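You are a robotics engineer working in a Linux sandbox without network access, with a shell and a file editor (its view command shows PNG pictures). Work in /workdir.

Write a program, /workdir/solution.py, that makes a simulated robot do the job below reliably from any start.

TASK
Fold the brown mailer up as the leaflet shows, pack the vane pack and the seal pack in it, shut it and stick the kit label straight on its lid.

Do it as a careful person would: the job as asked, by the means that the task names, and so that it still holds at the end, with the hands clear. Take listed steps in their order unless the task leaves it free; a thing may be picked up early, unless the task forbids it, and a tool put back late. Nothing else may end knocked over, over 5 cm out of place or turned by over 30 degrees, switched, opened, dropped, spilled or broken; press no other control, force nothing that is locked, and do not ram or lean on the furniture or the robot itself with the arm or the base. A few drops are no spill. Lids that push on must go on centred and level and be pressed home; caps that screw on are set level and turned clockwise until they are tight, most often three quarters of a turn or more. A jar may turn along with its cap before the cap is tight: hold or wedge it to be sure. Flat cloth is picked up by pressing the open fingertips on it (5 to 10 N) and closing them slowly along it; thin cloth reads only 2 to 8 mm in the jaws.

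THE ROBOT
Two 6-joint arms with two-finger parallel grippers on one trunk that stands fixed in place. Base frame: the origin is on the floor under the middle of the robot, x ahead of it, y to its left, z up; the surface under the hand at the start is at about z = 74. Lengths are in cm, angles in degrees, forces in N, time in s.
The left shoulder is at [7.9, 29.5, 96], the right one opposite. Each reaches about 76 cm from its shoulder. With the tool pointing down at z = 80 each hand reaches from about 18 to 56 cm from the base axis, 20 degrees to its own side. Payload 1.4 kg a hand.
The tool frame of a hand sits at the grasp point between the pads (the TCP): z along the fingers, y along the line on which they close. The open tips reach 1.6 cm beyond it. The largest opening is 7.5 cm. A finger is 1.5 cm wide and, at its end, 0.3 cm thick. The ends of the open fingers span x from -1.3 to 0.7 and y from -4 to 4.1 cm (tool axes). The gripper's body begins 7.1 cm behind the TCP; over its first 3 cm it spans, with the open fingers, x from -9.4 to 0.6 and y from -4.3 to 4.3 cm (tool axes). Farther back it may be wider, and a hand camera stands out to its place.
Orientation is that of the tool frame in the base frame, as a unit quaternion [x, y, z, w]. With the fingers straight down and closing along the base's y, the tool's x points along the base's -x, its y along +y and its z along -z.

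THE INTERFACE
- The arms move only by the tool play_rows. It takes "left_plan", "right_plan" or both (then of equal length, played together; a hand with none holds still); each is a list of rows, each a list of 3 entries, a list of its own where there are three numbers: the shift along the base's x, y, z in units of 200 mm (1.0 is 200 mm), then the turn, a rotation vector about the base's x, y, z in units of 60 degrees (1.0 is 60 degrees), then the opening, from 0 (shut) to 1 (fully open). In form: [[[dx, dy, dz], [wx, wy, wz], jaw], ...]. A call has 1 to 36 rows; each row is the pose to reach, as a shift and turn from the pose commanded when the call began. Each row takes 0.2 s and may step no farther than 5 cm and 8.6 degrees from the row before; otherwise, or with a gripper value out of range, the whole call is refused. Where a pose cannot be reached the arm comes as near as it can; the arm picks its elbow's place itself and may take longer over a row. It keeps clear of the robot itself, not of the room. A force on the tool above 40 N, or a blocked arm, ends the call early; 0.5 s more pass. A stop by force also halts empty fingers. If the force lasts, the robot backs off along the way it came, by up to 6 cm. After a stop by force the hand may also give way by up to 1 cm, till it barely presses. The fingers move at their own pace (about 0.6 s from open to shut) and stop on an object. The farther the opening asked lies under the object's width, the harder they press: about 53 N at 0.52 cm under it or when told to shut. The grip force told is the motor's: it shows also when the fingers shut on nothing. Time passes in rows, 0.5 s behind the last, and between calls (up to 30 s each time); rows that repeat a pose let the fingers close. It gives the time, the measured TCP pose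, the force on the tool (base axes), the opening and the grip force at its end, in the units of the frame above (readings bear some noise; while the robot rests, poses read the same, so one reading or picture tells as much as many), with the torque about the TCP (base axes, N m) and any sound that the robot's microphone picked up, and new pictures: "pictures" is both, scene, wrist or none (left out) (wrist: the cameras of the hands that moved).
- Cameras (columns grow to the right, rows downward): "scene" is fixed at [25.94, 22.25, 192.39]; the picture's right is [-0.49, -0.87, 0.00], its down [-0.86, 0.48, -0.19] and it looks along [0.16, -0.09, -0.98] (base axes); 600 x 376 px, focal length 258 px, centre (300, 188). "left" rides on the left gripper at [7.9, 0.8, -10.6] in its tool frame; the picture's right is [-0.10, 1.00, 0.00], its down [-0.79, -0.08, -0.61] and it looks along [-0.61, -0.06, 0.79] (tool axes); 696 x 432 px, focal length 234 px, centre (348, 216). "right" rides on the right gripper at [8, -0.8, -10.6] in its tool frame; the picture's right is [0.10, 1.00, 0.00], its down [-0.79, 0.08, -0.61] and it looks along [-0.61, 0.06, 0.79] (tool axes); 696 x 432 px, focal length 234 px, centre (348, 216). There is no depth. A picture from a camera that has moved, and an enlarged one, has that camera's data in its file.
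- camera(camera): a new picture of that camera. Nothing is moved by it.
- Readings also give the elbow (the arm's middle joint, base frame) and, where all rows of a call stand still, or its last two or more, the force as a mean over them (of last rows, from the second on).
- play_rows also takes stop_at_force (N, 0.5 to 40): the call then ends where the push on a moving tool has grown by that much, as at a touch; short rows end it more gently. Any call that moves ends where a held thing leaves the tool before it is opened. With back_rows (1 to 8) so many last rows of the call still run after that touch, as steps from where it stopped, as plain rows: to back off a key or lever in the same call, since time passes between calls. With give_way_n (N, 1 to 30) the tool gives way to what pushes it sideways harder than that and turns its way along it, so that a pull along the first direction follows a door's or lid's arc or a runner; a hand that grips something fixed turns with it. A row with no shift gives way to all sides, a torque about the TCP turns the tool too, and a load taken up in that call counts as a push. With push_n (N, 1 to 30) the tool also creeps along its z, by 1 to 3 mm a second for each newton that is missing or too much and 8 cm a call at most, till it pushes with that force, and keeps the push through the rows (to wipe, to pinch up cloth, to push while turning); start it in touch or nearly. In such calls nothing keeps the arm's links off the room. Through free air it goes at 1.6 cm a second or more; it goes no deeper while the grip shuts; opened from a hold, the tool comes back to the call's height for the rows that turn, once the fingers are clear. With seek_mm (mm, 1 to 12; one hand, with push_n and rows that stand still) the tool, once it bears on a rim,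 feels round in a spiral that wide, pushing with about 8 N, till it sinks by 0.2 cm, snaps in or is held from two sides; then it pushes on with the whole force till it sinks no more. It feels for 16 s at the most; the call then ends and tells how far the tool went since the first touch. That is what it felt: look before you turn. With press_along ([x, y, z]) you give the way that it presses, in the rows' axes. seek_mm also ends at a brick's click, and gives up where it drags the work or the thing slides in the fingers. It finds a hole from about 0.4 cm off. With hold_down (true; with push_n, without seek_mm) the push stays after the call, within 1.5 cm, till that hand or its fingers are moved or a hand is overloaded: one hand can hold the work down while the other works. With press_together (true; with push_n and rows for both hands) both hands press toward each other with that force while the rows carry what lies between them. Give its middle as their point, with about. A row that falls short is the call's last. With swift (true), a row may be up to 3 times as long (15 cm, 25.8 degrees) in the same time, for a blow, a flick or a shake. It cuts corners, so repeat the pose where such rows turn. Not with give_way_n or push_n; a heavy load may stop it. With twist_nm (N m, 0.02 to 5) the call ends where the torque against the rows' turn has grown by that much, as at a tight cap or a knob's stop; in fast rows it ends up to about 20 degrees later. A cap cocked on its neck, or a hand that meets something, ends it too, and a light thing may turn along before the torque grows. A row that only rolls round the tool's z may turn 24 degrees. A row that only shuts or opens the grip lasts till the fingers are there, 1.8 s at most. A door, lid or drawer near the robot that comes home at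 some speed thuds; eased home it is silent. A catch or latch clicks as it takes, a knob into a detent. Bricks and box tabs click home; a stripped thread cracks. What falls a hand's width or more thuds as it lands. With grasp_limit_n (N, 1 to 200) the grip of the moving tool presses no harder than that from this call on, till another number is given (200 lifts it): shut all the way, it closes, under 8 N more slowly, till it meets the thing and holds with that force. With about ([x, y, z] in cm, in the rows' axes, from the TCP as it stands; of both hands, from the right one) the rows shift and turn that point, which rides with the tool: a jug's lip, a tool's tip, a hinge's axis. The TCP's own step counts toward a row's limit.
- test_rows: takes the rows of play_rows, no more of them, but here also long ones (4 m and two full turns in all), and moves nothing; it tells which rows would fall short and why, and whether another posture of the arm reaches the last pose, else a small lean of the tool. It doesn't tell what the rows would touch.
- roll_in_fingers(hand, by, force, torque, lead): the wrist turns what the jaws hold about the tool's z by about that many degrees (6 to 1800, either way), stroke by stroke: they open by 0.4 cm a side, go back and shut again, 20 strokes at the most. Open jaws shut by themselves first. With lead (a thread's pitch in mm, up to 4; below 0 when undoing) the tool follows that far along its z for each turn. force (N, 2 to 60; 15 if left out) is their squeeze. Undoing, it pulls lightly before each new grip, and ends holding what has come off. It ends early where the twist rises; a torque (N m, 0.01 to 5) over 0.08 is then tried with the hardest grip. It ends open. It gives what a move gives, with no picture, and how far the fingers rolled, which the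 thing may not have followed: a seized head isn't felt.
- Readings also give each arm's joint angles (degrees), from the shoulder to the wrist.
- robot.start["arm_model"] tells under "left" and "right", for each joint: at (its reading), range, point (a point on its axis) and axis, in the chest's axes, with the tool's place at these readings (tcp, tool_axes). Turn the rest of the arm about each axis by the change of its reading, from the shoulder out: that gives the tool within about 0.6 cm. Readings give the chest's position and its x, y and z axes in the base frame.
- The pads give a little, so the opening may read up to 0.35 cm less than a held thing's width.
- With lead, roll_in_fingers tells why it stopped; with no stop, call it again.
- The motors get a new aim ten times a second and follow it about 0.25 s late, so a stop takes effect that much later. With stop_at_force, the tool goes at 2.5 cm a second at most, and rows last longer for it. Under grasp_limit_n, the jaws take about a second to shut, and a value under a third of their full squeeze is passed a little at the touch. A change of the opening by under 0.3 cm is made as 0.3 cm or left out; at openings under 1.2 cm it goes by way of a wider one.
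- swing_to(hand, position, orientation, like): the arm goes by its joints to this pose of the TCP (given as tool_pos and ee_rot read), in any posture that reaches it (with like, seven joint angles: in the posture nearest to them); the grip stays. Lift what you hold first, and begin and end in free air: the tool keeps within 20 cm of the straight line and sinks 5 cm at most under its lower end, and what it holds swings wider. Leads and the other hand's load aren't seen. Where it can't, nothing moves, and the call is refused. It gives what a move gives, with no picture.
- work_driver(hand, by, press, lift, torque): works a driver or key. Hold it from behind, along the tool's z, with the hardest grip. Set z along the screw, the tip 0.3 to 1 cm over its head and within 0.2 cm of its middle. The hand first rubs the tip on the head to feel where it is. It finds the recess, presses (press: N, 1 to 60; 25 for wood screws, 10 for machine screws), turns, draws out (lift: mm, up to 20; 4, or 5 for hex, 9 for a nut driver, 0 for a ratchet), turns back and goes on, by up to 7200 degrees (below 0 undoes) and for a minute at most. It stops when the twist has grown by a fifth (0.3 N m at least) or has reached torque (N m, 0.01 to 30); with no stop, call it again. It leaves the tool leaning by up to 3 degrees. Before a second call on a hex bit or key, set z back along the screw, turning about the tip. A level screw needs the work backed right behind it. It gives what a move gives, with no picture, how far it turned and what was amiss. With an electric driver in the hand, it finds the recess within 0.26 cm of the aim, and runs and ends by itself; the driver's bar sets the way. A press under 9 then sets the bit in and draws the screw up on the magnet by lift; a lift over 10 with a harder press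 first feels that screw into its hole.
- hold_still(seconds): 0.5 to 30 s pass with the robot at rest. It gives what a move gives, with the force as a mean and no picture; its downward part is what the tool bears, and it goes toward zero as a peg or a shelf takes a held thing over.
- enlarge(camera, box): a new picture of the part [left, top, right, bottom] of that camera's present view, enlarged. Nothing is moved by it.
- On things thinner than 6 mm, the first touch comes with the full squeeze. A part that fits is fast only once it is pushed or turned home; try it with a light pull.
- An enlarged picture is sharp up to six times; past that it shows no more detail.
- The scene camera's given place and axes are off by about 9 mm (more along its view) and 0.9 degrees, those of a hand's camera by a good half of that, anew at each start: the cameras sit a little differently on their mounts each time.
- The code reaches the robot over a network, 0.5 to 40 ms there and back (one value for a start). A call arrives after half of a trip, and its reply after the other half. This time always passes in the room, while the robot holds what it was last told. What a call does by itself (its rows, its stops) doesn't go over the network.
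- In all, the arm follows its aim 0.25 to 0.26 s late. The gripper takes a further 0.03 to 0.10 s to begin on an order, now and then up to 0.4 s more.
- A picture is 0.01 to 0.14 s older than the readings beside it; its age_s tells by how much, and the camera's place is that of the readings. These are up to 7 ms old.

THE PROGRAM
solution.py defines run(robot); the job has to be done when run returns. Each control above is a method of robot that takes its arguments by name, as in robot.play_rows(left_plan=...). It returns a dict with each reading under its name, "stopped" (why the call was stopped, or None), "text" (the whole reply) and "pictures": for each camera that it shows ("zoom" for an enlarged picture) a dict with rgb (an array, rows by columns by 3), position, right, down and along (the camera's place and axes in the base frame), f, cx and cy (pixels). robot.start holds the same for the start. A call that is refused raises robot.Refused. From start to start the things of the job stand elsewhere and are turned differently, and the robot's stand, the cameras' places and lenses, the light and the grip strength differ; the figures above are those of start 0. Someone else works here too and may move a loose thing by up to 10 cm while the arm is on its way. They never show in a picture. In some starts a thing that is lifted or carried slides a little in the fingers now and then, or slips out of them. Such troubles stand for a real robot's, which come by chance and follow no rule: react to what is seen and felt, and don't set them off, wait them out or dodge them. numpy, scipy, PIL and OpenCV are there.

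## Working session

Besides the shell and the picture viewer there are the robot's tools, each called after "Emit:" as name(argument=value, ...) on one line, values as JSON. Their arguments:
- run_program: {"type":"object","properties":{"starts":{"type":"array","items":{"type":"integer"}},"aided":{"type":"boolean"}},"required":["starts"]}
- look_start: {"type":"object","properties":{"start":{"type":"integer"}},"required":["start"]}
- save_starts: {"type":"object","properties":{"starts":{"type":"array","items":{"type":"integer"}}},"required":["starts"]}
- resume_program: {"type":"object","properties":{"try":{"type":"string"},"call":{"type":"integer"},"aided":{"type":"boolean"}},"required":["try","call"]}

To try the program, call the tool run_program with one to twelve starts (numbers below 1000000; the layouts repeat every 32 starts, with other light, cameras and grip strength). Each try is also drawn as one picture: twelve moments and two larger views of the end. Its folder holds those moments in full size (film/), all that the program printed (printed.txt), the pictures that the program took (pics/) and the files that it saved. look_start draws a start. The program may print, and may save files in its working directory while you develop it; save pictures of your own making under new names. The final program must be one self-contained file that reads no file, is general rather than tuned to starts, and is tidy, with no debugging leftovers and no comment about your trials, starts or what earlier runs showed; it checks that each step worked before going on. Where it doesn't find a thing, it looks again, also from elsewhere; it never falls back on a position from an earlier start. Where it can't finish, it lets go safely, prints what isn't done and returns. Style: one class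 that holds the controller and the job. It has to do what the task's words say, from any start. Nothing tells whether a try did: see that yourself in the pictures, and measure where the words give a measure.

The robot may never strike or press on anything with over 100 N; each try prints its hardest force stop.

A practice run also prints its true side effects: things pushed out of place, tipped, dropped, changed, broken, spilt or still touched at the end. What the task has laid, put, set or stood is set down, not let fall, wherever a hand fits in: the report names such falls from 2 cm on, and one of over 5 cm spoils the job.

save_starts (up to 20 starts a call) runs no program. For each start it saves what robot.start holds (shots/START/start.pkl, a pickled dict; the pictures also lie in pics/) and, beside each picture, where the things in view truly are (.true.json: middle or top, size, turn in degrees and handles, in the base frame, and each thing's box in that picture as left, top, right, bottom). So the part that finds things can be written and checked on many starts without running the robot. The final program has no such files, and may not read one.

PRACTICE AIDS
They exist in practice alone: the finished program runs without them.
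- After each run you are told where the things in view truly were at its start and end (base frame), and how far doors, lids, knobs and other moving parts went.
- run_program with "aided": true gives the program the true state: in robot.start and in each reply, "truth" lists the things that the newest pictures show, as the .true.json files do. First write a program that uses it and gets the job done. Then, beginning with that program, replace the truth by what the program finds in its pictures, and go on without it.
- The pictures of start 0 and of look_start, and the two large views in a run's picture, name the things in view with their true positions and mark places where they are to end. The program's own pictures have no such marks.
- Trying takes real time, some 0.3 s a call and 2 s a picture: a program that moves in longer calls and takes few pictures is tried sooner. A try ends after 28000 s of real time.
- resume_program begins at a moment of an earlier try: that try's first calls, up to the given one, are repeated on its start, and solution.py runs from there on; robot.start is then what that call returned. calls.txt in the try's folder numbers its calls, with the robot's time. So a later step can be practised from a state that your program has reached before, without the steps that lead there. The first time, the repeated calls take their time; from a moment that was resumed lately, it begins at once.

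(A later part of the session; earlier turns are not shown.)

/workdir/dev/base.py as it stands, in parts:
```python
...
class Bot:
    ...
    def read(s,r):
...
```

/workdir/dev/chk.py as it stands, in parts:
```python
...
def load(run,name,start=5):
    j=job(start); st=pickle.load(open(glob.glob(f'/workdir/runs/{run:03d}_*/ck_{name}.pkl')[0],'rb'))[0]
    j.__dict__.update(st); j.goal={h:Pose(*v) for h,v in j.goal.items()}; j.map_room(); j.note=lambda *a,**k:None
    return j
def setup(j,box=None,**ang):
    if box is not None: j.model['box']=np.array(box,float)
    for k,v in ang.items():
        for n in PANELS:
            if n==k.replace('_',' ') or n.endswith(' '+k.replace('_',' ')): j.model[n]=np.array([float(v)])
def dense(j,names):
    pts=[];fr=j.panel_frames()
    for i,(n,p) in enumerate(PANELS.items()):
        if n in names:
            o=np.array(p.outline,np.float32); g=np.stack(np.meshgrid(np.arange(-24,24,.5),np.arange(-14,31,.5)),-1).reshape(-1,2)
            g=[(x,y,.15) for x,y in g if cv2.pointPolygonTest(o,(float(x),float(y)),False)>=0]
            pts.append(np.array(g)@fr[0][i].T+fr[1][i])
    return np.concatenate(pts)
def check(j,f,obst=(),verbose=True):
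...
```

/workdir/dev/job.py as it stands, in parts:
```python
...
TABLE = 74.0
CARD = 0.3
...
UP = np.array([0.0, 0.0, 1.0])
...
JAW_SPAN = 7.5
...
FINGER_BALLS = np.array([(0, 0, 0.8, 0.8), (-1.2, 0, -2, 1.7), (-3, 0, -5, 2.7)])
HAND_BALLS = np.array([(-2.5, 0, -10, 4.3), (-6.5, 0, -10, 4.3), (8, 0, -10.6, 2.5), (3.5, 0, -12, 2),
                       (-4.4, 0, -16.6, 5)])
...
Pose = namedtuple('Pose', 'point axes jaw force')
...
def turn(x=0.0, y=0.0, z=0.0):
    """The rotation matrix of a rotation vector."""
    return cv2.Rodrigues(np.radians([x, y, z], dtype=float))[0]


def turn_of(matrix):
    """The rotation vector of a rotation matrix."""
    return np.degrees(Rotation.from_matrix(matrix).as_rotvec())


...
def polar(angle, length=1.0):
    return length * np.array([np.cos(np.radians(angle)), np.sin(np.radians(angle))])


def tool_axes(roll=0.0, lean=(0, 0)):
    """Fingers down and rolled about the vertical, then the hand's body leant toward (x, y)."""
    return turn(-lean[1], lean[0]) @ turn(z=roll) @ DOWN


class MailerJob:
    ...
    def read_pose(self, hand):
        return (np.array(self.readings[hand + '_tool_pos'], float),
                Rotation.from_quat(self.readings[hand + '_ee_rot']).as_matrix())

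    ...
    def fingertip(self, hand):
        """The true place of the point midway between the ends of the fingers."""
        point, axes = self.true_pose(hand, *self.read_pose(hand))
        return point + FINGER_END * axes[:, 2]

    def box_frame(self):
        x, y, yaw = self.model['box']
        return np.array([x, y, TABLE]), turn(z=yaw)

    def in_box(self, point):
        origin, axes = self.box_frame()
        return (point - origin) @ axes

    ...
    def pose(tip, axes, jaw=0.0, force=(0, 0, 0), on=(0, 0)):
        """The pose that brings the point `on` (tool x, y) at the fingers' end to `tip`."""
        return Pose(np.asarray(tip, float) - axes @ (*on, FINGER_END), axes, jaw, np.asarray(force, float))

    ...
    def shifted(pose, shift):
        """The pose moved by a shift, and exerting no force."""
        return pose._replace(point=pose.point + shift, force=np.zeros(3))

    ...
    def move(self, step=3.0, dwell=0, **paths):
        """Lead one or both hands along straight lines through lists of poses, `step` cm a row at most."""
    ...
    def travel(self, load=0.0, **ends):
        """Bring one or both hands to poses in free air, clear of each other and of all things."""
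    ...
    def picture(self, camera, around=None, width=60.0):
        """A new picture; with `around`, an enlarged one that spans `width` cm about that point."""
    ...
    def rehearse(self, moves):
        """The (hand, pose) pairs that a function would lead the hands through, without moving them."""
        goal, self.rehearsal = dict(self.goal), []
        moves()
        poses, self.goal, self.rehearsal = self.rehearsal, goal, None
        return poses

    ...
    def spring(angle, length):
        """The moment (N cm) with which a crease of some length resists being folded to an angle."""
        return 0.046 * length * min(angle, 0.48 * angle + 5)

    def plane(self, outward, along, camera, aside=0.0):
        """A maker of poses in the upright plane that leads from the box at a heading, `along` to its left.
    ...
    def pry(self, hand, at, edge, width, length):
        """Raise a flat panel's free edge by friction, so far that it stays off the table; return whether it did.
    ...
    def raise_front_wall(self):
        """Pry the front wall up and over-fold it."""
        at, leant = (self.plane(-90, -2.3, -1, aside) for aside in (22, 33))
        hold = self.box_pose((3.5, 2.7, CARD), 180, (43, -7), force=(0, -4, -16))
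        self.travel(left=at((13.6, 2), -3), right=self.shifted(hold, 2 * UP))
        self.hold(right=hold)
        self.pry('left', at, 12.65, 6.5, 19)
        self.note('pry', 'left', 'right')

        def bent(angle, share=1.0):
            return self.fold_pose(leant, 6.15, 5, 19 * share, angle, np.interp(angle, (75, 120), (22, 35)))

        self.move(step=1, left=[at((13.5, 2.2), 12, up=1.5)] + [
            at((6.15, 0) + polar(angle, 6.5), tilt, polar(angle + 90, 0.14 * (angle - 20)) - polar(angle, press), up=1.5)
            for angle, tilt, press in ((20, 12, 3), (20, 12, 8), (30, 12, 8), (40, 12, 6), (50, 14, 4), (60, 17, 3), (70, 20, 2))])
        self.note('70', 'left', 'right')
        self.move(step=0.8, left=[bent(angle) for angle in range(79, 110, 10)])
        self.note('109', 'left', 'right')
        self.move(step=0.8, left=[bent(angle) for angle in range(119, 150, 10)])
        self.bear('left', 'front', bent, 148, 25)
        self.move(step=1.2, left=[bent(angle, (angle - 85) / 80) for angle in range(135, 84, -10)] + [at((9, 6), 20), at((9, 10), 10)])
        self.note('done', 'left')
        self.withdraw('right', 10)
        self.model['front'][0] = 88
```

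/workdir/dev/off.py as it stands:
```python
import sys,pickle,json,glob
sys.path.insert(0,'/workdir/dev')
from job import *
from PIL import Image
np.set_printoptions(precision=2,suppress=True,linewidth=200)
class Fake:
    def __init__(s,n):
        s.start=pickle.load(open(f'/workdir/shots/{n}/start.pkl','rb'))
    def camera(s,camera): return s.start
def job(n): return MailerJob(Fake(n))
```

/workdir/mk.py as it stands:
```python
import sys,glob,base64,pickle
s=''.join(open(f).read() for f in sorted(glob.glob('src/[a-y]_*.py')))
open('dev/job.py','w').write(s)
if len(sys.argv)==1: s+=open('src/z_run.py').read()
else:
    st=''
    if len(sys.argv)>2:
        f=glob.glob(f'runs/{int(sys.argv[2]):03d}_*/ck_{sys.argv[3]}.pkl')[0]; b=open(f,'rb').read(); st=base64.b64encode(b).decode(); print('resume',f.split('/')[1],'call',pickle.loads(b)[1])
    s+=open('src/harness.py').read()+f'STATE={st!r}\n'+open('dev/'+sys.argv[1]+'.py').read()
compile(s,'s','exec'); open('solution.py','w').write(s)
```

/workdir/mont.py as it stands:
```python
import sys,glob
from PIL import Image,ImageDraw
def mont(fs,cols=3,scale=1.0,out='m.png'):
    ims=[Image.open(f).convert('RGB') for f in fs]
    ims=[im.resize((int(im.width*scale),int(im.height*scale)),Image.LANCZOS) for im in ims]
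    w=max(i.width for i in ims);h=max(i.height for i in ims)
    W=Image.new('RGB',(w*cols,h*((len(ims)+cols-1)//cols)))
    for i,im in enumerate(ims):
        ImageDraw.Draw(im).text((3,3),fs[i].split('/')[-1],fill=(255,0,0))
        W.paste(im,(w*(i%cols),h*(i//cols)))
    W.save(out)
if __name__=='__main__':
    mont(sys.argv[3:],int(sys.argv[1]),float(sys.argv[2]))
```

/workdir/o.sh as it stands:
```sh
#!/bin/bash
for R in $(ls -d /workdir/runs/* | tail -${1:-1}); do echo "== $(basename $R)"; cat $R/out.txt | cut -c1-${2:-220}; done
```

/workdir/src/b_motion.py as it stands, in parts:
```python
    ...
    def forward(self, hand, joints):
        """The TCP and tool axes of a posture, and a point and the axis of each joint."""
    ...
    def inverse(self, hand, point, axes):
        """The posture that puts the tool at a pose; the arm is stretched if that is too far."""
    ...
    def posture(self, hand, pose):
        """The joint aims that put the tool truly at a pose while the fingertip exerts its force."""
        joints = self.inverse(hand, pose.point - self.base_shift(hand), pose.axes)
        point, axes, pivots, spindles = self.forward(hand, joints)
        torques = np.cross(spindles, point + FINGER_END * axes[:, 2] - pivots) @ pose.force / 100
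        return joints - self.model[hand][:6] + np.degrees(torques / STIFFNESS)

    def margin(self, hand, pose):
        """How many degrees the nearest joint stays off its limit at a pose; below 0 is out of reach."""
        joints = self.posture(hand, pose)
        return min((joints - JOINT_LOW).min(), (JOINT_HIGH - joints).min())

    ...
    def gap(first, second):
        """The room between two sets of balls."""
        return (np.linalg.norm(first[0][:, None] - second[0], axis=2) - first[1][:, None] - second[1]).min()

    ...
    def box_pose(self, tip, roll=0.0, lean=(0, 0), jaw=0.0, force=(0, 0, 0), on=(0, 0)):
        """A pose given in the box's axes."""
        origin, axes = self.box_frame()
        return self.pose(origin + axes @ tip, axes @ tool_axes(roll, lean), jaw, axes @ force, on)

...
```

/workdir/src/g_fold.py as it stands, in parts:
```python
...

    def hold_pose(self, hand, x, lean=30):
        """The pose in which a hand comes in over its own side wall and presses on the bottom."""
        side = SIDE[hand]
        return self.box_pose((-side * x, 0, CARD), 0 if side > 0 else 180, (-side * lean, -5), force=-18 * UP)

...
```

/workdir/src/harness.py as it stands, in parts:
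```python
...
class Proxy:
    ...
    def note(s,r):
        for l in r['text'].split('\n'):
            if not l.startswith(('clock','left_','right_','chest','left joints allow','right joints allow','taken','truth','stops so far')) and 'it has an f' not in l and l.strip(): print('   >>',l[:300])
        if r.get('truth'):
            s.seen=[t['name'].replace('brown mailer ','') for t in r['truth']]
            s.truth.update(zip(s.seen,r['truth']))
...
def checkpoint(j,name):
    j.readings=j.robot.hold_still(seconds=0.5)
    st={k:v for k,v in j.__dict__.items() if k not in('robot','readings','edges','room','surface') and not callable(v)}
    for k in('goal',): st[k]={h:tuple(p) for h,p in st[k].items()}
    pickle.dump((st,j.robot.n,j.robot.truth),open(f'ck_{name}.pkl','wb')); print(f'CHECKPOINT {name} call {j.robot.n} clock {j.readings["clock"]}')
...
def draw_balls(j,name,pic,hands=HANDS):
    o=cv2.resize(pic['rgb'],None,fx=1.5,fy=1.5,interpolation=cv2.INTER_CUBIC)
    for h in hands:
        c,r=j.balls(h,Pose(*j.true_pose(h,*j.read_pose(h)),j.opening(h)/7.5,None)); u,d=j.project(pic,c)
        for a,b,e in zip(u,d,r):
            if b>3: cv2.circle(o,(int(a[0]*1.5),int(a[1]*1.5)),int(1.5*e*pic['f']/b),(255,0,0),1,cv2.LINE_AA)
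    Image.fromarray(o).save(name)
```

```bash
cd /workdir; ./o.sh 1 200
```

```text
== 054_start5
297 #180 way 29.8 ball 0 back=87? flap=13? lbe=-16? rbe=-16 box [42.3, -0.6] -90.0 tilt 0 r [ 42.   -12.6   22.24] want [ 42.11 -12.42  22.35] F [-0.61 -1.3  -0.2 ] w 0.0
298 #182 way 27.1 ball 0 back=87? flap=13? lbe=-16? rbe=-16 box [42.3, -0.6] -90.0 tilt 0 r [40.48 -9.8  20.72] want [40.52 -9.66 20.74] F [ 0.1 -0.4  1.7] w 0.0
299 #184 way 24.4 ball 0 back=87? flap=13 lbe=-16? rbe=-16 box [42.3, -0.6] -90.0 tilt 0 r [38.66 -7.18 18.97] want [38.59 -7.08 19.17] F [0.  0.7 0.9] w 0.0
300 #186 way 21.8 ball 0 back=87? flap=13 lbe=-16? rbe=-16 box [42.3, -0.6] -90.0 tilt 0 r [36.37 -4.76 17.44] want [36.36 -4.72 17.64] F [3.63 4.98 2.6 ] w 0.0
301 #188 way 19.2 ball 0 back=87 flap=13 lbe=-16? rbe=-16 box [42.3, -0.6] -90.0 tilt 0 r [33.75 -2.55 15.94] want [33.83 -2.61 16.16] F [1.22 2.99 2.2 ] w 0.0
302 #190 way 16.5 ball 0 back=87 flap=13 lbe=-16? rbe=-16 box [42.3, -0.6] -90.0 tilt 0 r [31.02 -0.9  14.57] want [31.05 -0.78 14.73] F [ 1.   -0.01  1.3 ] w 0.0
303 #192 way 13.5 ball 2 back=87 flap=13 lbe=-16? rbe=-16 box [42.3, -0.6] -90.0 tilt 0 r [27.98  0.68 13.24] want [28.05  0.73 13.37] F [2.24 6.49 1.3 ] w 0.0
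304 #194 way 10.2 ball 2 back=87 flap=13 lbe=-16? rbe=-16 box [42.3, -0.6] -90.0 tilt 0 r [24.86  1.7  11.96] want [24.86  1.9  12.06] F [1.   0.69 1.  ] w 0.0
305 #196 way 7.0 ball 2 back=87 flap=13 lbe=-16? rbe=-16 box [42.3, -0.6] -90.0 tilt 0 r [21.38  2.52 10.66] want [21.52  2.71 10.83] F [1.31 0.99 1.7 ] w 0.0
306 #198 way 4.1 ball 2 back=87 flap=13 lbe=-16? rbe=-16 box [42.3, -0.6] -90.0 tilt 0 r [18.01  3.05  9.51] want [18.08  3.13  9.67] F [ 0.1 -0.9  0.4] w 0.0
307 #200 way 2.1 ball 2 back=87 flap=13 lbe=-16? rbe=-16 box [42.3, -0.6] -90.0 tilt 0 r [14.42  3.07  8.41] want [14.58  3.17  8.58] F [ 0.91  1.09 -1.1 ] w 0.0
308 #202 way 2.1 ball 2 back=87 flap=13 lbe=-16? rbe=-16 box [42.3, -0.6] -90.0 tilt 0 r [11.    2.76  7.28] want [11.06  2.8   7.58] F [ 1.49 -2.11  0.9 ] w 0.0
309 #204 way 2.0 ball 6 back=87 flap=13 lbe=-16? rbe=-16 box [42.3, -0.6] -90.0 tilt 0 r [7.51 1.87 6.47] want [7.58 2.04 6.65] F [1.   0.09 3.1 ] w 0.0
310 #206 way 1.4 ball 6 back=87 flap=13 lbe=-16 rbe=-16 box [42.3, -0.6] -90.0 tilt 0 r [5.38 2.21 4.38] want [5.55 2.49 4.51] F [ 1.89 -1.51  1.5 ] w 0.0
310 #208 way 1.1 ball 6 back=87 flap=13? lbe=-16 rbe=-16 box [42.3, 0.6] -88.0 tilt 0 r [3.39 2.54 2.23] want [3.5 2.7 2.3] F [ 3.17 -5.22  2.3 ] w 0.0
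317 #214 touch back=86 flap=13? lbe=-16? rbe=-16 box [42.6, 0.7] -87.0 tilt 0 r [3.27 2.85 0.86] want [3.5 2.7 0.3] F [ 1.67 -4.81  3.1 ] w 0.0
318 #216 hold back=86 flap=13? lbe=-16? rbe=-16 box [42.6, 0.7] -87.0 tilt 0 r [3.6  2.42 0.4 ] want [3.5 2.7 0.3] F [ 3.19 -2.22 22.  ] w 0.0
real 30 cpu 2
```

View /workdir/runs/054_start5/c1.png

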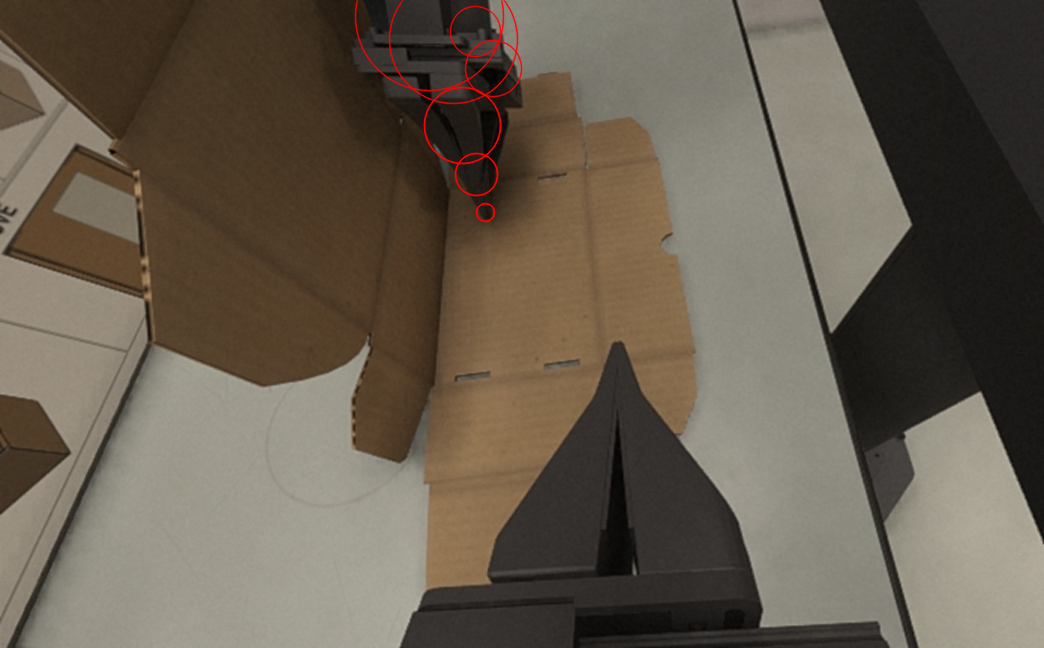

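```bash
cd /workdir; cat > dev/x9.py <<'E'
def experiment(j):
    j.travel(right=j.pose((30,-22,TABLE+6),tool_axes(90)),left=j.pose((28,8,TABLE+16),turn(x=-50)@tool_axes(90),1.0))
    draw_balls(j,f'c0.png',j.picture('left',np.array(j.readings['right_tool_pos'])+(3,2,16),38),['right'])
    draw_balls(j,f'c1.png',j.picture('scene',np.array(j.readings['right_tool_pos'])+(3,2,16),34),['right'])
    j.travel(right=j.pose((26,-26,TABLE+8),tool_axes(90,(0,-45))))
    draw_balls(j,f'c2.png',j.picture('scene',np.array(j.readings['right_tool_pos'])+(3,-10,14),34),['right'])
    draw_balls(j,f'c3.png',j.picture('left',np.array(j.readings['right_tool_pos'])+(3,-10,14),38),['right'])
E
python mk.py x9 46 A
```

```text
resume 046_start5 call 178
```

Emit:
resume_program(try="046_start5", call=178, aided=true)

```text
start 5: the program ran to its end; ended at 307 s after 12 calls; force stops 0; side effects: none; picture: runs/055_start5/film.png
truly, at the start (base frame, cm): brown mailer middle [38.9, -1.4, 74.1], turned -93.0 degrees; vane pack middle [37.3, 35.7, 74.9], turned -81.0 degrees; brown mailer inside top [39.3, -1.4, 74.3], turned -93.0 degrees; seal pack middle [53.7, 22.4, 74.8], turned 74.0 degrees; kit label middle [55.7, -31.2, 81.5], turned -119.0 degrees; brown mailer right front ear middle [29.1, -13.2, 74.1], turned to -0.0 degrees (shut 90.0, open 0.0); brown mailer right outer wall middle [38.3, -14.4, 74.1], turned to 0.0 degrees (shut 90.0, open 0.0); brown mailer right wall top middle [38.2, -18.0, 74.1], turned to 0.0 degrees (shut 90.0, open 0.0); brown mailer front wall middle [29.6, -0.9, 74.1], turned to 0.0 degrees (shut 90.0, open 0.0); brown mailer right inner wall middle [38.0, -21.5, 74.1], turned to 0.0 degrees (shut 90.0, open 0.0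); brown mailer right back ear middle [47.6, -14.0, 74.1], turned to 0.0 degrees (shut 90.0, open 0.0); brown mailer back wall middle [48.3, -1.8, 74.1], turned to -0.0 degrees (shut 90.0, open 0.0); brown mailer left front ear middle [30.2, 11.3, 74.1], turned to -0.0 degrees (shut 90.0, open 0.0); brown mailer left outer wall middle [39.5, 11.7, 74.1], turned to 0.0 degrees (shut 90.0, open 0.0); brown mailer right lid wing middle [57.1, -13.3, 74.1], turned to 0.0 degrees (shut 90.0, open 0.0); brown mailer lid middle [57.5, -2.2, 74.1], turned to -0.0 degrees (shut 90.0, open 0.0)
truly, at the end (base frame, cm): brown mailer middle [42.3, -0.6, 74.1], turned -90.0 degrees; vane pack middle [28.5, 54.1, 74.9], turned -180.0 degrees; brown mailer inside top [42.7, -0.6, 74.3], turned -90.0 degrees; seal pack middle [39.8, 54.2, 74.8], turned 0.0 degrees; kit label middle [55.7, -31.2, 81.5], turned -119.0 degrees; brown mailer left front ear middle [33.0, 11.7, 74.2], turned to 0.1 degrees (shut 90.0, open 0.0); brown mailer right front ear middle [33.0, -12.8, 74.2], turned to 0.4 degrees (shut 90.0, open 0.0); brown mailer right inner wall middle [42.3, -20.8, 74.2], turned to -0.0 degrees (shut 90.0, open 0.0); brown mailer front wall middle [32.9, -0.6, 74.2], turned to 0.1 degrees (shut 90.0, open 0.0); brown mailer left lid wing middle [49.0, 10.6, 86.7], turned to 0.2 degrees (shut 90.0, open 0.0); brown mailer right wall top middle [42.3, -17.2, 74.2], turned to 0.3 degrees (shut 90.0, open 0.0); brown mailer left outer wall middle [42.3, 12.5, 74.2], turned to 0.0 degrees (shut 90.0, open 0.0); brown mailer left wall top middle [42.3, 16.1, 74.2], turned to 0.3 degrees (shut 90.0, open 0.0); brown mailer tuck flap middle [48.8, -0.6, 95.5], turned to 13.0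 degrees (shut 90.0, open 0.0); brown mailer right outer wall middle [42.3, -13.7, 74.2], turned to 0.2 degrees (shut 90.0, open 0.0); brown mailer lid middle [49.1, -0.6, 86.6], turned to 0.4 degrees (shut 90.0, open 0.0)
truly, parts that move: brown mailer right front ear turns from 90 (shut) to 0 (open) degrees: -0 at the start, -0 to 0.4 on the way, 0.4 at the end; brown mailer right outer wall turns from 90 (shut) to 0 (open) degrees: 0 at the start, 0 to 0.2 on the way, 0.2 at the end; brown mailer right wall top turns from 90 (shut) to 0 (open) degrees: 0 at the start, 0 to 0.3 on the way, 0.3 at the end; brown mailer front wall turns from 90 (shut) to 0 (open) degrees: 0 at the start, 0 to 0.1 on the way, 0.1 at the end; brown mailer right inner wall turns from 90 (shut) to 0 (open) degrees: 0 at the start, 0 to 0 on the way, -0 at the end; brown mailer right back ear turns from 90 (shut) to 0 (open) degrees: 0 at the start, -16.3 to 0 on the way, -16.3 at the end; brown mailer back wall turns from 90 (shut) to 0 (open) degrees: -0 at the start, -0 to -0 on the way, -0 at the end; brown mailer left front ear turns from 90 (shut) to 0 (open) degrees: -0 at the start, -0 to 0.1 on the way, 0.1 at the end
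```

```bash
cd /workdir; ./o.sh 1 200; python mont.py 2 0.75 runs/055_start5/c[0-3].png
```

```text
== 055_start5
real 12 cpu 2
```

View /workdir/m.png

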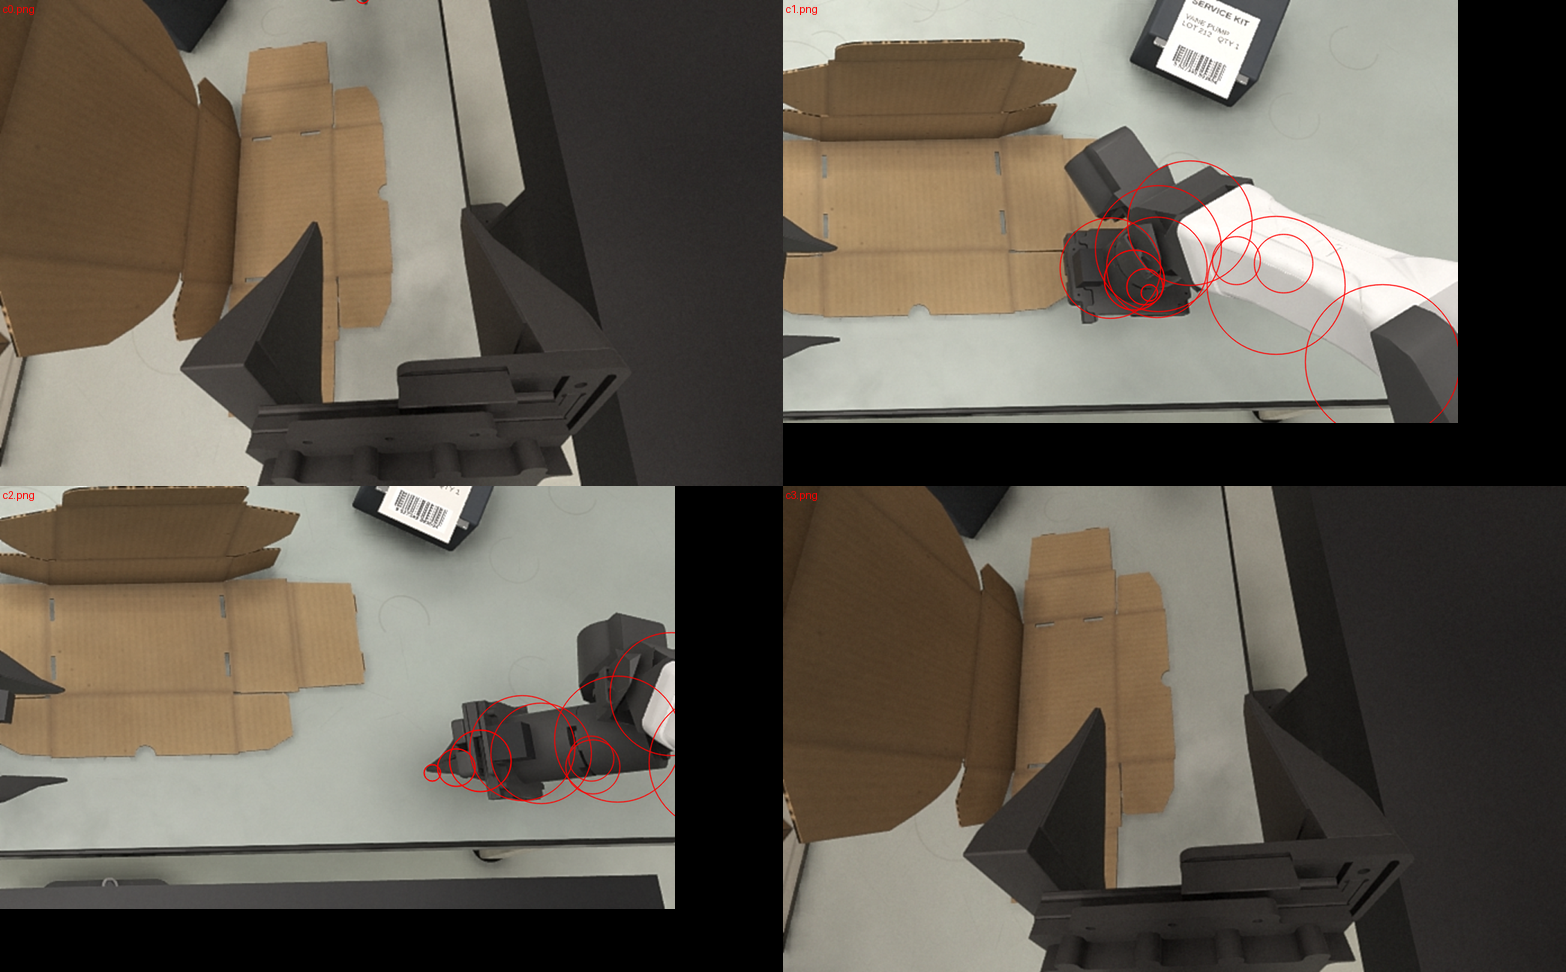

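```bash
cd /workdir; grep -n "def balls" -A9 src/*.py; grep -n "^    def \|^class" src/a_head.py | tail -5
```

```text
src/b_motion.py:53:    def balls(self, hand, pose):
src/b_motion.py-54-        """The centres and radii of balls that enclose a hand and its forearm at a pose."""
src/b_motion.py-55-        spread = np.array([0, pose.jaw * JAW_SPAN / 2, 0, 0])
src/b_motion.py-56-        balls = np.vstack([FINGER_BALLS + spread, FINGER_BALLS - spread, HAND_BALLS])
src/b_motion.py-57-        elbow, wrist = self.forward(hand, self.inverse(hand, pose.point, pose.axes))[2][2:4]
src/b_motion.py-58-        return (np.vstack([pose.point + balls[:, :3] @ pose.axes.T, np.linspace(wrist, elbow, 4)[:3]]),
src/b_motion.py-59-                np.r_[balls[:, 3], [4.5] * 3])
src/b_motion.py-60-
src/b_motion.py-61-    @staticmethod
src/b_motion.py-62-    def gap(first, second):
54:    def both(half):
118:class MailerJob:
121:    def __init__(self, robot):
```

```bash
cd /workdir; cat > ed.py <<'E'
import glob
def rep(old,new):
    fs=[f for f in glob.glob('/workdir/src/*.py') if old in open(f).read()]
    assert len(fs)==1 and open(fs[0]).read().count(old)==1,(old[:60],fs)
    s=open(fs[0]).read(); open(fs[0],'w').write(s.replace(old,new))
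def put(text):
    """replace (or append to file given by last use) methods by name"""
    import re
    for m in re.finditer(r'(?ms)^((?:    @staticmethod\n)?    def (\w+)\(.*?)(?=^    @staticmethod|^    def |\Z)',text):
        body,name=m.group(1).rstrip()+'\n',m.group(2)
        for f in sorted(glob.glob('/workdir/src/[a-y]_*.py')):
            s=open(f).read(); k=re.search(r'(?ms)^(?:    @staticmethod\n)?    def '+name+r'\(.*?\n(?=\n    @staticmethod|\n    def |\n+    # ---|\n*\Z)',s)
            if k: open(f,'w').write(s[:k.start()]+body+s[k.end():]); break
        else:
            f=put.file; s=open(f).read().rstrip()+'\n\n'+body; open(f,'w').write(s); print('added',name,'to',f)
put.file='/workdir/src/g_fold.py'
def drop(*names):
    import re
    for name in names:
        for f in sorted(glob.glob('/workdir/src/[a-y]_*.py')):
            s=open(f).read(); k=re.search(r'(?ms)^(?:    @staticmethod\n)?    def '+name+r'\(.*?\n(?=\n    @staticmethod|\n    def |\n+    # ---|\n*\Z)',s)
            if k: open(f,'w').write(s[:k.start()].rstrip('\n')+'\n'+s[k.end():]); break
        else: print('no',name)
E
python - <<'E'
from ed import *
put('''    def balls(self, hand, pose):
        """The centres and radii of balls that enclose a hand, its wrist motor and its forearm at a pose."""
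        spread = np.array([0, pose.jaw * JAW_SPAN / 2, 0, 0])
        balls = np.vstack([FINGER_BALLS + spread, FINGER_BALLS - spread, HAND_BALLS])
        pivots, spindles = self.forward(hand, self.inverse(hand, pose.point, pose.axes))[2:]
        motor, forearm = pivots[4] - 6.3 * spindles[4], np.linspace(pivots[3], pivots[2], 4)[:3]
        return np.vstack([pose.point + balls[:, :3] @ pose.axes.T, motor, forearm]), np.r_[balls[:, 3], 3.8, [4.5] * 3]
''')
drop('hold_pose')
E
python mk.py x9 >/dev/null; sed -n 53,64p src/b_motion.py; cd dev; cat > t7.py <<'E'
from chk import *
import itertools
j=load(46,'A')
setup(j,(41,0,-90))
P=KDTree(dense(j,['back','lid','flap','left wing','right wing','left back ear','right back ear']))
Q=[]
for a in range(70,156,8):
    setup(j,front=a); Q.append(dense(j,['front','right front ear']))
Q=KDTree(np.concatenate(Q)); setup(j,front=0)
def cmd(h,p): return j.balls(h,Pose(*j.forward(h,j.posture(h,p)+j.model[h][:6])[:2],p.jaw,p.force))
Ls=[p for h,p in j.rehearse(j.raise_front_wall) if h=='left'][19::2]
L=[cmd('left',p) for p in Ls]
print('left to lid',np.array([(P.query(c)[0]-r).min() for c,r in L]).min())
R=[]
for x,y,roll,lx,ly in itertools.product((2,3.5,5),(0,1,2,3),(90,120,140,160,180,200,220),(30,38,45,52),(-28,-20,-12,-5)):
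    h=j.box_pose((x,y,CARD),roll,(lx,ly),force=(0,-4,-16)); c,r=j.balls('right',h); k=cmd('right',h)
    v=np.array([j.margin('right',h)/5,(P.query(c)[0]-r).min(),(Q.query(c)[0]-r).min(),(c[6:,2]-r[6:]).min()-TABLE,min(j.gap(k,l) for l in L)-4])
    R.append((v.min(),x,y,roll,lx,ly,v))
for r in sorted(R,key=lambda r:-r[0])[:8]: print('   ',r[1:])
E
python t7.py
```

```text
    def balls(self, hand, pose):
        """The centres and radii of balls that enclose a hand, its wrist motor and its forearm at a pose."""
        spread = np.array([0, pose.jaw * JAW_SPAN / 2, 0, 0])
        balls = np.vstack([FINGER_BALLS + spread, FINGER_BALLS - spread, HAND_BALLS])
        pivots, spindles = self.forward(hand, self.inverse(hand, pose.point, pose.axes))[2:]
        motor, forearm = pivots[4] - 6.3 * spindles[4], np.linspace(pivots[3], pivots[2], 4)[:3]
        return np.vstack([pose.point + balls[:, :3] @ pose.axes.T, motor, forearm]), np.r_[balls[:, 3], 3.8, [4.5] * 3]

    @staticmethod
    def gap(first, second):
        """The room between two sets of balls."""
        return (np.linalg.norm(first[0][:, None] - second[0], axis=2) - first[1][:, None] - second[1]).min()
left to lid 4.7643232113812415
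    (5, 3, 160, 38, -20, array([10.75,  0.99,  0.59,  1.33,  1.84]))
    (5, 3, 180, 38, -20, array([10.09,  2.18,  0.51,  1.91,  0.64]))
    (5, 3, 200, 38, -12, array([9.22, 0.99, 0.45, 3.1 , 0.51]))
    (5, 3, 180, 45, -12, array([10.98,  0.28,  1.2 ,  0.57,  2.36]))
    (3.5, 3, 200, 45, -12, array([9.74, 1.  , 0.27, 1.42, 0.67]))
    (5, 3, 200, 45, -12, array([9.32, 1.25, 0.27, 1.42, 1.79]))
    (5, 2, 180, 38, -12, array([11.25,  0.49,  0.25,  2.28,  0.68]))
    (5, 3, 180, 45, -20, array([9.48, 2.63, 0.34, 0.23, 1.92]))
```

```bash
cd /workdir; python - <<'E'
from ed import *
rep("at, leant = (self.plane(-90, -2.3, -1, aside) for aside in (22, 33))","at, leant = self.plane(-90, -2.6, -1, 20), self.plane(-90, -1, -1, 33)")
rep("self.box_pose((3.5, 2.7, CARD), 180, (43, -7)","self.box_pose((4.7, 3, CARD), 180, (40, -17)")
rep("        self.pry('left', at, 12.65, 6.5, 19)\n","        if not self.pry('left', at, 12.65, 6.5, 19):\n            raise RuntimeError('pry')\n")
E
cat > dev/x10.py <<'E'
def experiment(j):
    j.raise_front_wall(); j.note('end'); checkpoint(j,'front')
E
python mk.py x10 46 A; cd dev; python - <<'E'
from chk import *
j=load(46,'A'); print(check(j,j.raise_front_wall,['back','lid','flap','left wing','right wing'],False))
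E
```

```text
resume 046_start5 call 178
[36.46  4.84  1.65  1.09  1.59]
```

Emit:
resume_program(try="046_start5", call=178, aided=true)

```text
start 5: the program ran to its end; ended at 319 s after 8 calls; force stops 0; side effects: sk box is still touched; picture: runs/056_start5/film.png
truly, at the start (base frame, cm): brown mailer middle [38.9, -1.4, 74.1], turned -93.0 degrees; vane pack middle [37.3, 35.7, 74.9], turned -81.0 degrees; brown mailer inside top [39.3, -1.4, 74.3], turned -93.0 degrees; seal pack middle [53.7, 22.4, 74.8], turned 74.0 degrees; kit label middle [55.7, -31.2, 81.5], turned -119.0 degrees; brown mailer right front ear middle [29.1, -13.2, 74.1], turned to -0.0 degrees (shut 90.0, open 0.0); brown mailer right outer wall middle [38.3, -14.4, 74.1], turned to 0.0 degrees (shut 90.0, open 0.0); brown mailer right wall top middle [38.2, -18.0, 74.1], turned to 0.0 degrees (shut 90.0, open 0.0); brown mailer front wall middle [29.6, -0.9, 74.1], turned to 0.0 degrees (shut 90.0, open 0.0); brown mailer right inner wall middle [38.0, -21.5, 74.1], turned to 0.0 degrees (shut 90.0, open 0.0); brown mailer right back ear middle [47.6, -14.0, 74.1], turned to 0.0 degrees (shut 90.0, open 0.0); brown mailer back wall middle [48.3, -1.8, 74.1], turned to -0.0 degrees (shut 90.0, open 0.0); brown mailer left front ear middle [30.2, 11.3, 74.1], turned to -0.0 degrees (shut 90.0, open 0.0); brown mailer left outer wall middle [39.5, 11.7, 74.1], turned to 0.0 degrees (shut 90.0, open 0.0); brown mailer right lid wing middle [57.1, -13.3, 74.1], turned to 0.0 degrees (shut 90.0, open 0.0); brown mailer lid middle [57.5, -2.2, 74.1], turned to -0.0 degrees (shut 90.0, open 0.0)
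truly, at the end (base frame, cm): brown mailer middle [42.9, -0.3, 74.1], turned -93.0 degrees; vane pack middle [28.5, 54.1, 74.9], turned -180.0 degrees; brown mailer inside top [43.3, -0.3, 74.3], turned -93.0 degrees; seal pack middle [39.8, 54.2, 74.8], turned 0.0 degrees; kit label middle [55.7, -31.2, 81.5], turned -119.0 degrees; brown mailer back wall middle [49.3, -0.6, 77.4], turned to 85.2 degrees (shut 90.0, open 0.0); brown mailer front wall middle [33.5, 0.2, 74.2], turned to -0.0 degrees (shut 90.0, open 0.0); brown mailer right back ear middle [49.5, -12.7, 77.2], turned to -16.2 degrees (shut 90.0, open 0.0); brown mailer right outer wall middle [42.3, -13.4, 74.1], turned to 0.0 degrees (shut 90.0, open 0.0); brown mailer right wall top middle [42.1, -16.9, 74.2], turned to 0.3 degrees (shut 90.0, open 0.0); brown mailer left front ear middle [34.2, 12.4, 74.2], turned to 0.1 degrees (shut 90.0, open 0.0); brown mailer right lid wing middle [49.5, -11.7, 86.7], turned to 0.1 degrees (shut 90.0, open 0.0); brown mailer lid middle [50.0, -0.6, 86.6], turned to 0.4 degrees (shut 90.0, open 0.0); brown mailer right front ear middle [33.1, -12.1, 74.2], turned to 0.4 degrees (shut 90.0, open 0.0); brown mailer right inner wall middle [42.0, -20.5, 74.2], turned to -0.0 degrees (shut 90.0, open 0.0); brown mailer left back ear middle [50.6, 11.5, 77.2], turned to -16.2 degrees (shut 90.0, open 0.0)
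truly, parts that move: brown mailer right front ear turns from 90 (shut) to 0 (open) degrees: -0 at the start, -0 to 0.4 on the way, 0.4 at the end; brown mailer right outer wall turns from 90 (shut) to 0 (open) degrees: 0 at the start, 0 to 0.2 on the way, 0 at the end; brown mailer right wall top turns from 90 (shut) to 0 (open) degrees: 0 at the start, 0 to 0.3 on the way, 0.3 at the end; brown mailer front wall turns from 90 (shut) to 0 (open) degrees: 0 at the start, 0 to 0.1 on the way, -0 at the end; brown mailer right inner wall turns from 90 (shut) to 0 (open) degrees: 0 at the start, 0 to 0 on the way, -0 at the end; brown mailer right back ear turns from 90 (shut) to 0 (open) degrees: 0 at the start, -16.3 to 0 on the way, -16.2 at the end; brown mailer back wall turns from 90 (shut) to 0 (open) degrees: -0 at the start, -0 to 87 on the way, 85.2 at the end; brown mailer left front ear turns from 90 (shut) to 0 (open) degrees: -0 at the start, -0 to 0.1 on the way, 0.1 at the end
```

```bash
cd /workdir; ./o.sh 1 230
```

```text
== 056_start5
310 #182 caught back=87 flap=13? lbe=-16? rbe=-16 box [42.4, -0.5] -90.0 tilt 0 l [ -3.03 -12.28   0.42] want [ -2.6  -12.95   0.22] F [-0.24 -7.1   0.8 ] w 0.0
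317 #185 pried back=85 flap=13? lbe=-16? rbe=-16 box [42.9, -0.3] -93.0 tilt 0 l [-1.62 -5.28  4.8 ] want [ -2.6  -11.03   4.68] F [-1.52 -3.09 -0.6 ] w 0.0
EXC RuntimeError('pry') [('experiment', 1239), ('raise_front_wall', 1162)]
real 22 cpu 1
```

```bash
cd /workdir; cat > dev/x11.py <<'E'
def experiment(j):
    T=j.robot.truth
    hold = j.box_pose((4.7, 3, CARD), 180, (40, -17), force=(0, -4, -17))
    at=j.plane(-90,-2.6,-1,10)
    j.travel(left=at((13.6, 2), -3), right=j.shifted(hold, 2 * UP)); j.hold(right=hold)
    t0=np.array([*T['brown mailer']['centre'][:2],T['brown mailer']['yaw']]); m0=j.model['box'].copy()
    edge,width,length=12.65,6.5,19
    for aside,tilt,down,rad in ((10,-3,5,8),(20,-3,5,8),(20,5,5,8),(10,5,5,8),(20,-3,7,8),(20,-3,5,6.5),(10,-3,2.5,8),(20,12,5,8),(0,5,5,8),(20,-10,5,8),(28,5,5,8),(14,0,4,7)):
        t=np.array([*T['brown mailer']['centre'][:2],T['brown mailer']['yaw']]); j.model['box']=m0+t-t0
        at=j.plane(-90,-2.8,-1,aside); z=0.7*np.sin(np.radians(aside))
        def bent(angle, press, off=0.0):
            return at((edge - width + off, z) + polar(angle, width), tilt - 0.3 * angle, polar(angle + 90, j.spring(angle, length) / width) - polar(angle, press))
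        j.move(step=1,left=at((edge+.8,1.5),tilt))
        j.move(step=0.5, left=[at((edge + 0.8, z), tilt, (0, -2.5))] + [at((edge + 0.8 * max(1 - push / 4, 0), z), tilt, (-push, -np.interp(push,(4,rad),(2.5,down)))) for push in np.arange(0.5, rad+.1, 0.5)])
        a=j.in_box(j.fingertip('left')); f=np.array(j.readings['left_contact_force'])@j.box_frame()[1]
        j.move(step=.5,left=[at((edge,z),tilt,(-rad,-down/2))]+[bent(a,rad) for a in (0,4,8,12)])
        b=j.in_box(j.fingertip('left')); j.robot.camera(camera='left'); w=T['front wall']['now']
        j.move(step=1,left=[bent(8,3),bent(8,0,1.5),at((edge+1.5,2.5),tilt)])
        j.robot.camera(camera='left')
        print((aside,tilt,down,rad),'z0 %.2f'%z,a,f,'|',b,'wall',w,T['brown mailer']['centre'][:2],T['brown mailer']['yaw'])
E
python mk.py x11 46 A
```

```text
resume 046_start5 call 178
```

Emit:
resume_program(try="046_start5", call=178, aided=true)

```text
start 5: the program ran to its end; ended at 305 s after 2 calls; force stops 0; side effects: sk box is still touched; picture: runs/057_start5/film.png
truly, at the start (base frame, cm): brown mailer middle [38.9, -1.4, 74.1], turned -93.0 degrees; vane pack middle [37.3, 35.7, 74.9], turned -81.0 degrees; brown mailer inside top [39.3, -1.4, 74.3], turned -93.0 degrees; seal pack middle [53.7, 22.4, 74.8], turned 74.0 degrees; kit label middle [55.7, -31.2, 81.5], turned -119.0 degrees; brown mailer right front ear middle [29.1, -13.2, 74.1], turned to -0.0 degrees (shut 90.0, open 0.0); brown mailer right outer wall middle [38.3, -14.4, 74.1], turned to 0.0 degrees (shut 90.0, open 0.0); brown mailer right wall top middle [38.2, -18.0, 74.1], turned to 0.0 degrees (shut 90.0, open 0.0); brown mailer front wall middle [29.6, -0.9, 74.1], turned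 to 0.0 degrees (shut 90.0, open 0.0); brown mailer right inner wall middle [38.0, -21.5, 74.1], turned to 0.0 degrees (shut 90.0, open 0.0); brown mailer right back ear middle [47.6, -14.0, 74.1], turned to 0.0 degrees (shut 90.0, open 0.0); brown mailer back wall middle [48.3, -1.8, 74.1], turned to -0.0 degrees (shut 90.0, open 0.0); brown mailer left front ear middle [30.2, 11.3, 74.1], turned to -0.0 degrees (shut 90.0, open 0.0); brown mailer left outer wall middle [39.5, 11.7, 74.1], turned to 0.0 degrees (shut 90.0, open 0.0); brown mailer right lid wing middle [57.1, -13.3, 74.1], turned to 0.0 degrees (shut 90.0, open 0.0); brown mailer lid middle [57.5, -2.2, 74.1], turned to -0.0 degrees (shut 90.0, open 0.0)
truly, at the end (base frame, cm): brown mailer middle [42.5, -0.4, 74.1], turned -90.0 degrees; vane pack middle [28.5, 54.1, 74.9], turned -180.0 degrees; brown mailer inside top [42.9, -0.4, 74.3], turned -90.0 degrees; seal pack middle [39.8, 54.2, 74.8], turned 0.0 degrees; kit label middle [55.7, -31.2, 81.5], turned -119.0 degrees; brown mailer front wall middle [33.1, -0.5, 74.2], turned to 0.1 degrees (shut 90.0, open 0.0); brown mailer back wall middle [48.9, -0.4, 77.4], turned to 86.4 degrees (shut 90.0, open 0.0); brown mailer right back ear middle [49.7, -12.5, 77.2], turned to -16.3 degrees (shut 90.0, open 0.0); brown mailer right outer wall middle [42.6, -13.5, 74.2], turned to 0.2 degrees (shut 90.0, open 0.0); brown mailer left front ear middle [33.2, 11.8, 74.2], turned to 0.1 degrees (shut 90.0, open 0.0); brown mailer right wall top middle [42.6, -17.1, 74.2], turned to 0.3 degrees (shut 90.0, open 0.0); brown mailer lid middle [49.4, -0.4, 86.6], turned to 0.4 degrees (shut 90.0, open 0.0); brown mailer right lid wing middle [49.5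, -11.5, 86.7], turned to 0.1 degrees (shut 90.0, open 0.0); brown mailer right front ear middle [33.3, -12.7, 74.2], turned to 0.4 degrees (shut 90.0, open 0.0); brown mailer right inner wall middle [42.7, -20.6, 74.2], turned to -0.0 degrees (shut 90.0, open 0.0); brown mailer left outer wall middle [42.4, 12.7, 74.2], turned to 0.0 degrees (shut 90.0, open 0.0)
truly, parts that move: brown mailer right front ear turns from 90 (shut) to 0 (open) degrees: -0 at the start, -0 to 0.4 on the way, 0.4 at the end; brown mailer right outer wall turns from 90 (shut) to 0 (open) degrees: 0 at the start, 0 to 0.2 on the way, 0.2 at the end; brown mailer right wall top turns from 90 (shut) to 0 (open) degrees: 0 at the start, 0 to 0.3 on the way, 0.3 at the end; brown mailer front wall turns from 90 (shut) to 0 (open) degrees: 0 at the start, 0 to 0.1 on the way, 0.1 at the end; brown mailer right inner wall turns from 90 (shut) to 0 (open) degrees: 0 at the start, 0 to 0 on the way, -0 at the end; brown mailer right back ear turns from 90 (shut) to 0 (open) degrees: 0 at the start, -16.3 to 0 on the way, -16.3 at the end; brown mailer back wall turns from 90 (shut) to 0 (open) degrees: -0 at the start, -0 to 87 on the way, 86.4 at the end; brown mailer left front ear turns from 90 (shut) to 0 (open) degrees: -0 at the start, -0 to 0.1 on the way, 0.1 at the end
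```

```bash
cd /workdir; ./o.sh 1 230
```

```text
== 057_start5
   >> stopped in row 7 (right hand): the arm was blocked (hand on something outside); the commanded pose is now the measured one
EXC RuntimeError('a move was cut short (stopped in row 7 (right hand): the arm was blocked (hand on something outside); the commanded pose is now the measured one)') [('experiment', 1242), ('hold', 1042), ('move', 289), ('play', 3
real 7 cpu 1
```

```bash
cd /workdir; cat > dev/x12.py <<'E'
def experiment(j):
    for tip,lean,F in (((4.7,3),(40,-17),(0,-4,-16)),((4.7,2),(40,-17),(0,0,-16)),((4.7,0),(15,-17),(0,-6,-16))):
        hold = j.box_pose((*tip, CARD), 180, lean, force=F)
        j.travel(right=j.shifted(hold, 2 * UP))
        for mode in ('slow','fast'):
            j.move(step=.7,right=hold._replace(force=np.zeros(3)))
            for s in (np.arange(.4,1.6,.1) if mode=='slow' else (1.25,)):
                p=hold._replace(force=hold.force*s); q=j.posture('right',p); a,b=j.forward('right',q)[:2]
                try: j.move(step=3,dwell=4*(mode=='slow'),right=p); ok='ok'
                except RuntimeError as e: ok=str(e)[22:60]
                r=j.read_pose('right')
                if ok!='ok' or s>1.45 or mode=='fast':
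                    print(tip,lean,mode,round(s,2),ok,'err cm %.1f deg %.1f'%(np.linalg.norm(a-r[0]),np.linalg.norm(turn_of(b@r[1].T))),q-j.inverse('right',*r),j.readings['right_contact_force']); break
            j.move(step=1,right=[hold._replace(force=np.zeros(3)),j.shifted(hold,2*UP)])
E
python mk.py x12 46 A
```

```text
resume 046_start5 call 178
```

Emit:
resume_program(try="046_start5", call=178, aided=true)

```text
start 5: the program ran to its end; ended at 372 s after 48 calls; force stops 0; side effects: none; picture: runs/058_start5/film.png
truly, at the start (base frame, cm): brown mailer middle [38.9, -1.4, 74.1], turned -93.0 degrees; vane pack middle [37.3, 35.7, 74.9], turned -81.0 degrees; brown mailer inside top [39.3, -1.4, 74.3], turned -93.0 degrees; seal pack middle [53.7, 22.4, 74.8], turned 74.0 degrees; kit label middle [55.7, -31.2, 81.5], turned -119.0 degrees; brown mailer right front ear middle [29.1, -13.2, 74.1], turned to -0.0 degrees (shut 90.0, open 0.0); brown mailer right outer wall middle [38.3, -14.4, 74.1], turned to 0.0 degrees (shut 90.0, open 0.0); brown mailer right wall top middle [38.2, -18.0, 74.1], turned to 0.0 degrees (shut 90.0, open 0.0); brown mailer front wall middle [29.6, -0.9, 74.1], turned to 0.0 degrees (shut 90.0, open 0.0); brown mailer right inner wall middle [38.0, -21.5, 74.1], turned to 0.0 degrees (shut 90.0, open 0.0); brown mailer right back ear middle [47.6, -14.0, 74.1], turned to 0.0 degrees (shut 90.0, open 0.0); brown mailer back wall middle [48.3, -1.8, 74.1], turned to -0.0 degrees (shut 90.0, open 0.0); brown mailer left front ear middle [30.2, 11.3, 74.1], turned to -0.0 degrees (shut 90.0, open 0.0); brown mailer left outer wall middle [39.5, 11.7, 74.1], turned to 0.0 degrees (shut 90.0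, open 0.0); brown mailer right lid wing middle [57.1, -13.3, 74.1], turned to 0.0 degrees (shut 90.0, open 0.0); brown mailer lid middle [57.5, -2.2, 74.1], turned to -0.0 degrees (shut 90.0, open 0.0)
truly, at the end (base frame, cm): brown mailer middle [44.7, 1.2, 74.1], turned -88.0 degrees; vane pack middle [28.5, 54.1, 74.9], turned -180.0 degrees; brown mailer inside top [45.1, 1.2, 74.3], turned -88.0 degrees; seal pack middle [39.8, 54.2, 74.8], turned 0.0 degrees; kit label middle [55.7, -31.2, 81.5], turned -119.0 degrees; brown mailer right front ear middle [35.9, -11.4, 74.2], turned to 0.4 degrees (shut 90.0, open 0.0); brown mailer right outer wall middle [45.2, -11.9, 74.2], turned to 0.0 degrees (shut 90.0, open 0.0); brown mailer front wall middle [35.4, 0.9, 74.2], turned to 0.1 degrees (shut 90.0, open 0.0); brown mailer right wall top middle [45.4, -15.5, 74.2], turned to 0.3 degrees (shut 90.0, open 0.0); brown mailer right back ear middle [52.5, -10.7, 77.1], turned to -16.2 degrees (shut 90.0, open 0.0); brown mailer back wall middle [51.4, 1.4, 77.4], turned to 81.8 degrees (shut 90.0, open 0.0); brown mailer right inner wall middle [45.5, -19.0, 74.2], turned to -0.0 degrees (shut 90.0, open 0.0); brown mailer right lid wing middle [53.1, -9.6, 86.6], turned to 0.1 degrees (shut 90.0, open 0.0); brown mailer lid middle [52.7, 1.5, 86.5], turned to 0.3 degrees (shut 90.0, open 0.0); brown mailer left front ear middle [35.0, 13.1, 74.2], turned to 0.1 degrees (shut 90.0, open 0.0); brown mailer left outer wall middle [44.3, 14.3, 74.1], turned to -0.0 degrees (shut 90.0, open 0.0)
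truly, parts that move: brown mailer right front ear turns from 90 (shut) to 0 (open) degrees: -0 at the start, -0 to 0.4 on the way, 0.4 at the end; brown mailer right outer wall turns from 90 (shut) to 0 (open) degrees: 0 at the start, 0 to 0.2 on the way, 0 at the end; brown mailer right wall top turns from 90 (shut) to 0 (open) degrees: 0 at the start, 0 to 0.3 on the way, 0.3 at the end; brown mailer front wall turns from 90 (shut) to 0 (open) degrees: 0 at the start, 0 to 0.1 on the way, 0.1 at the end; brown mailer right inner wall turns from 90 (shut) to 0 (open) degrees: 0 at the start, 0 to 0 on the way, -0 at the end; brown mailer right back ear turns from 90 (shut) to 0 (open) degrees: 0 at the start, -16.3 to 0 on the way, -16.2 at the end; brown mailer back wall turns from 90 (shut) to 0 (open) degrees: -0 at the start, -0 to 87 on the way, 81.8 at the end; brown mailer left front ear turns from 90 (shut) to 0 (open) degrees: -0 at the start, -0 to 0.1 on the way, 0.1 at the end
```

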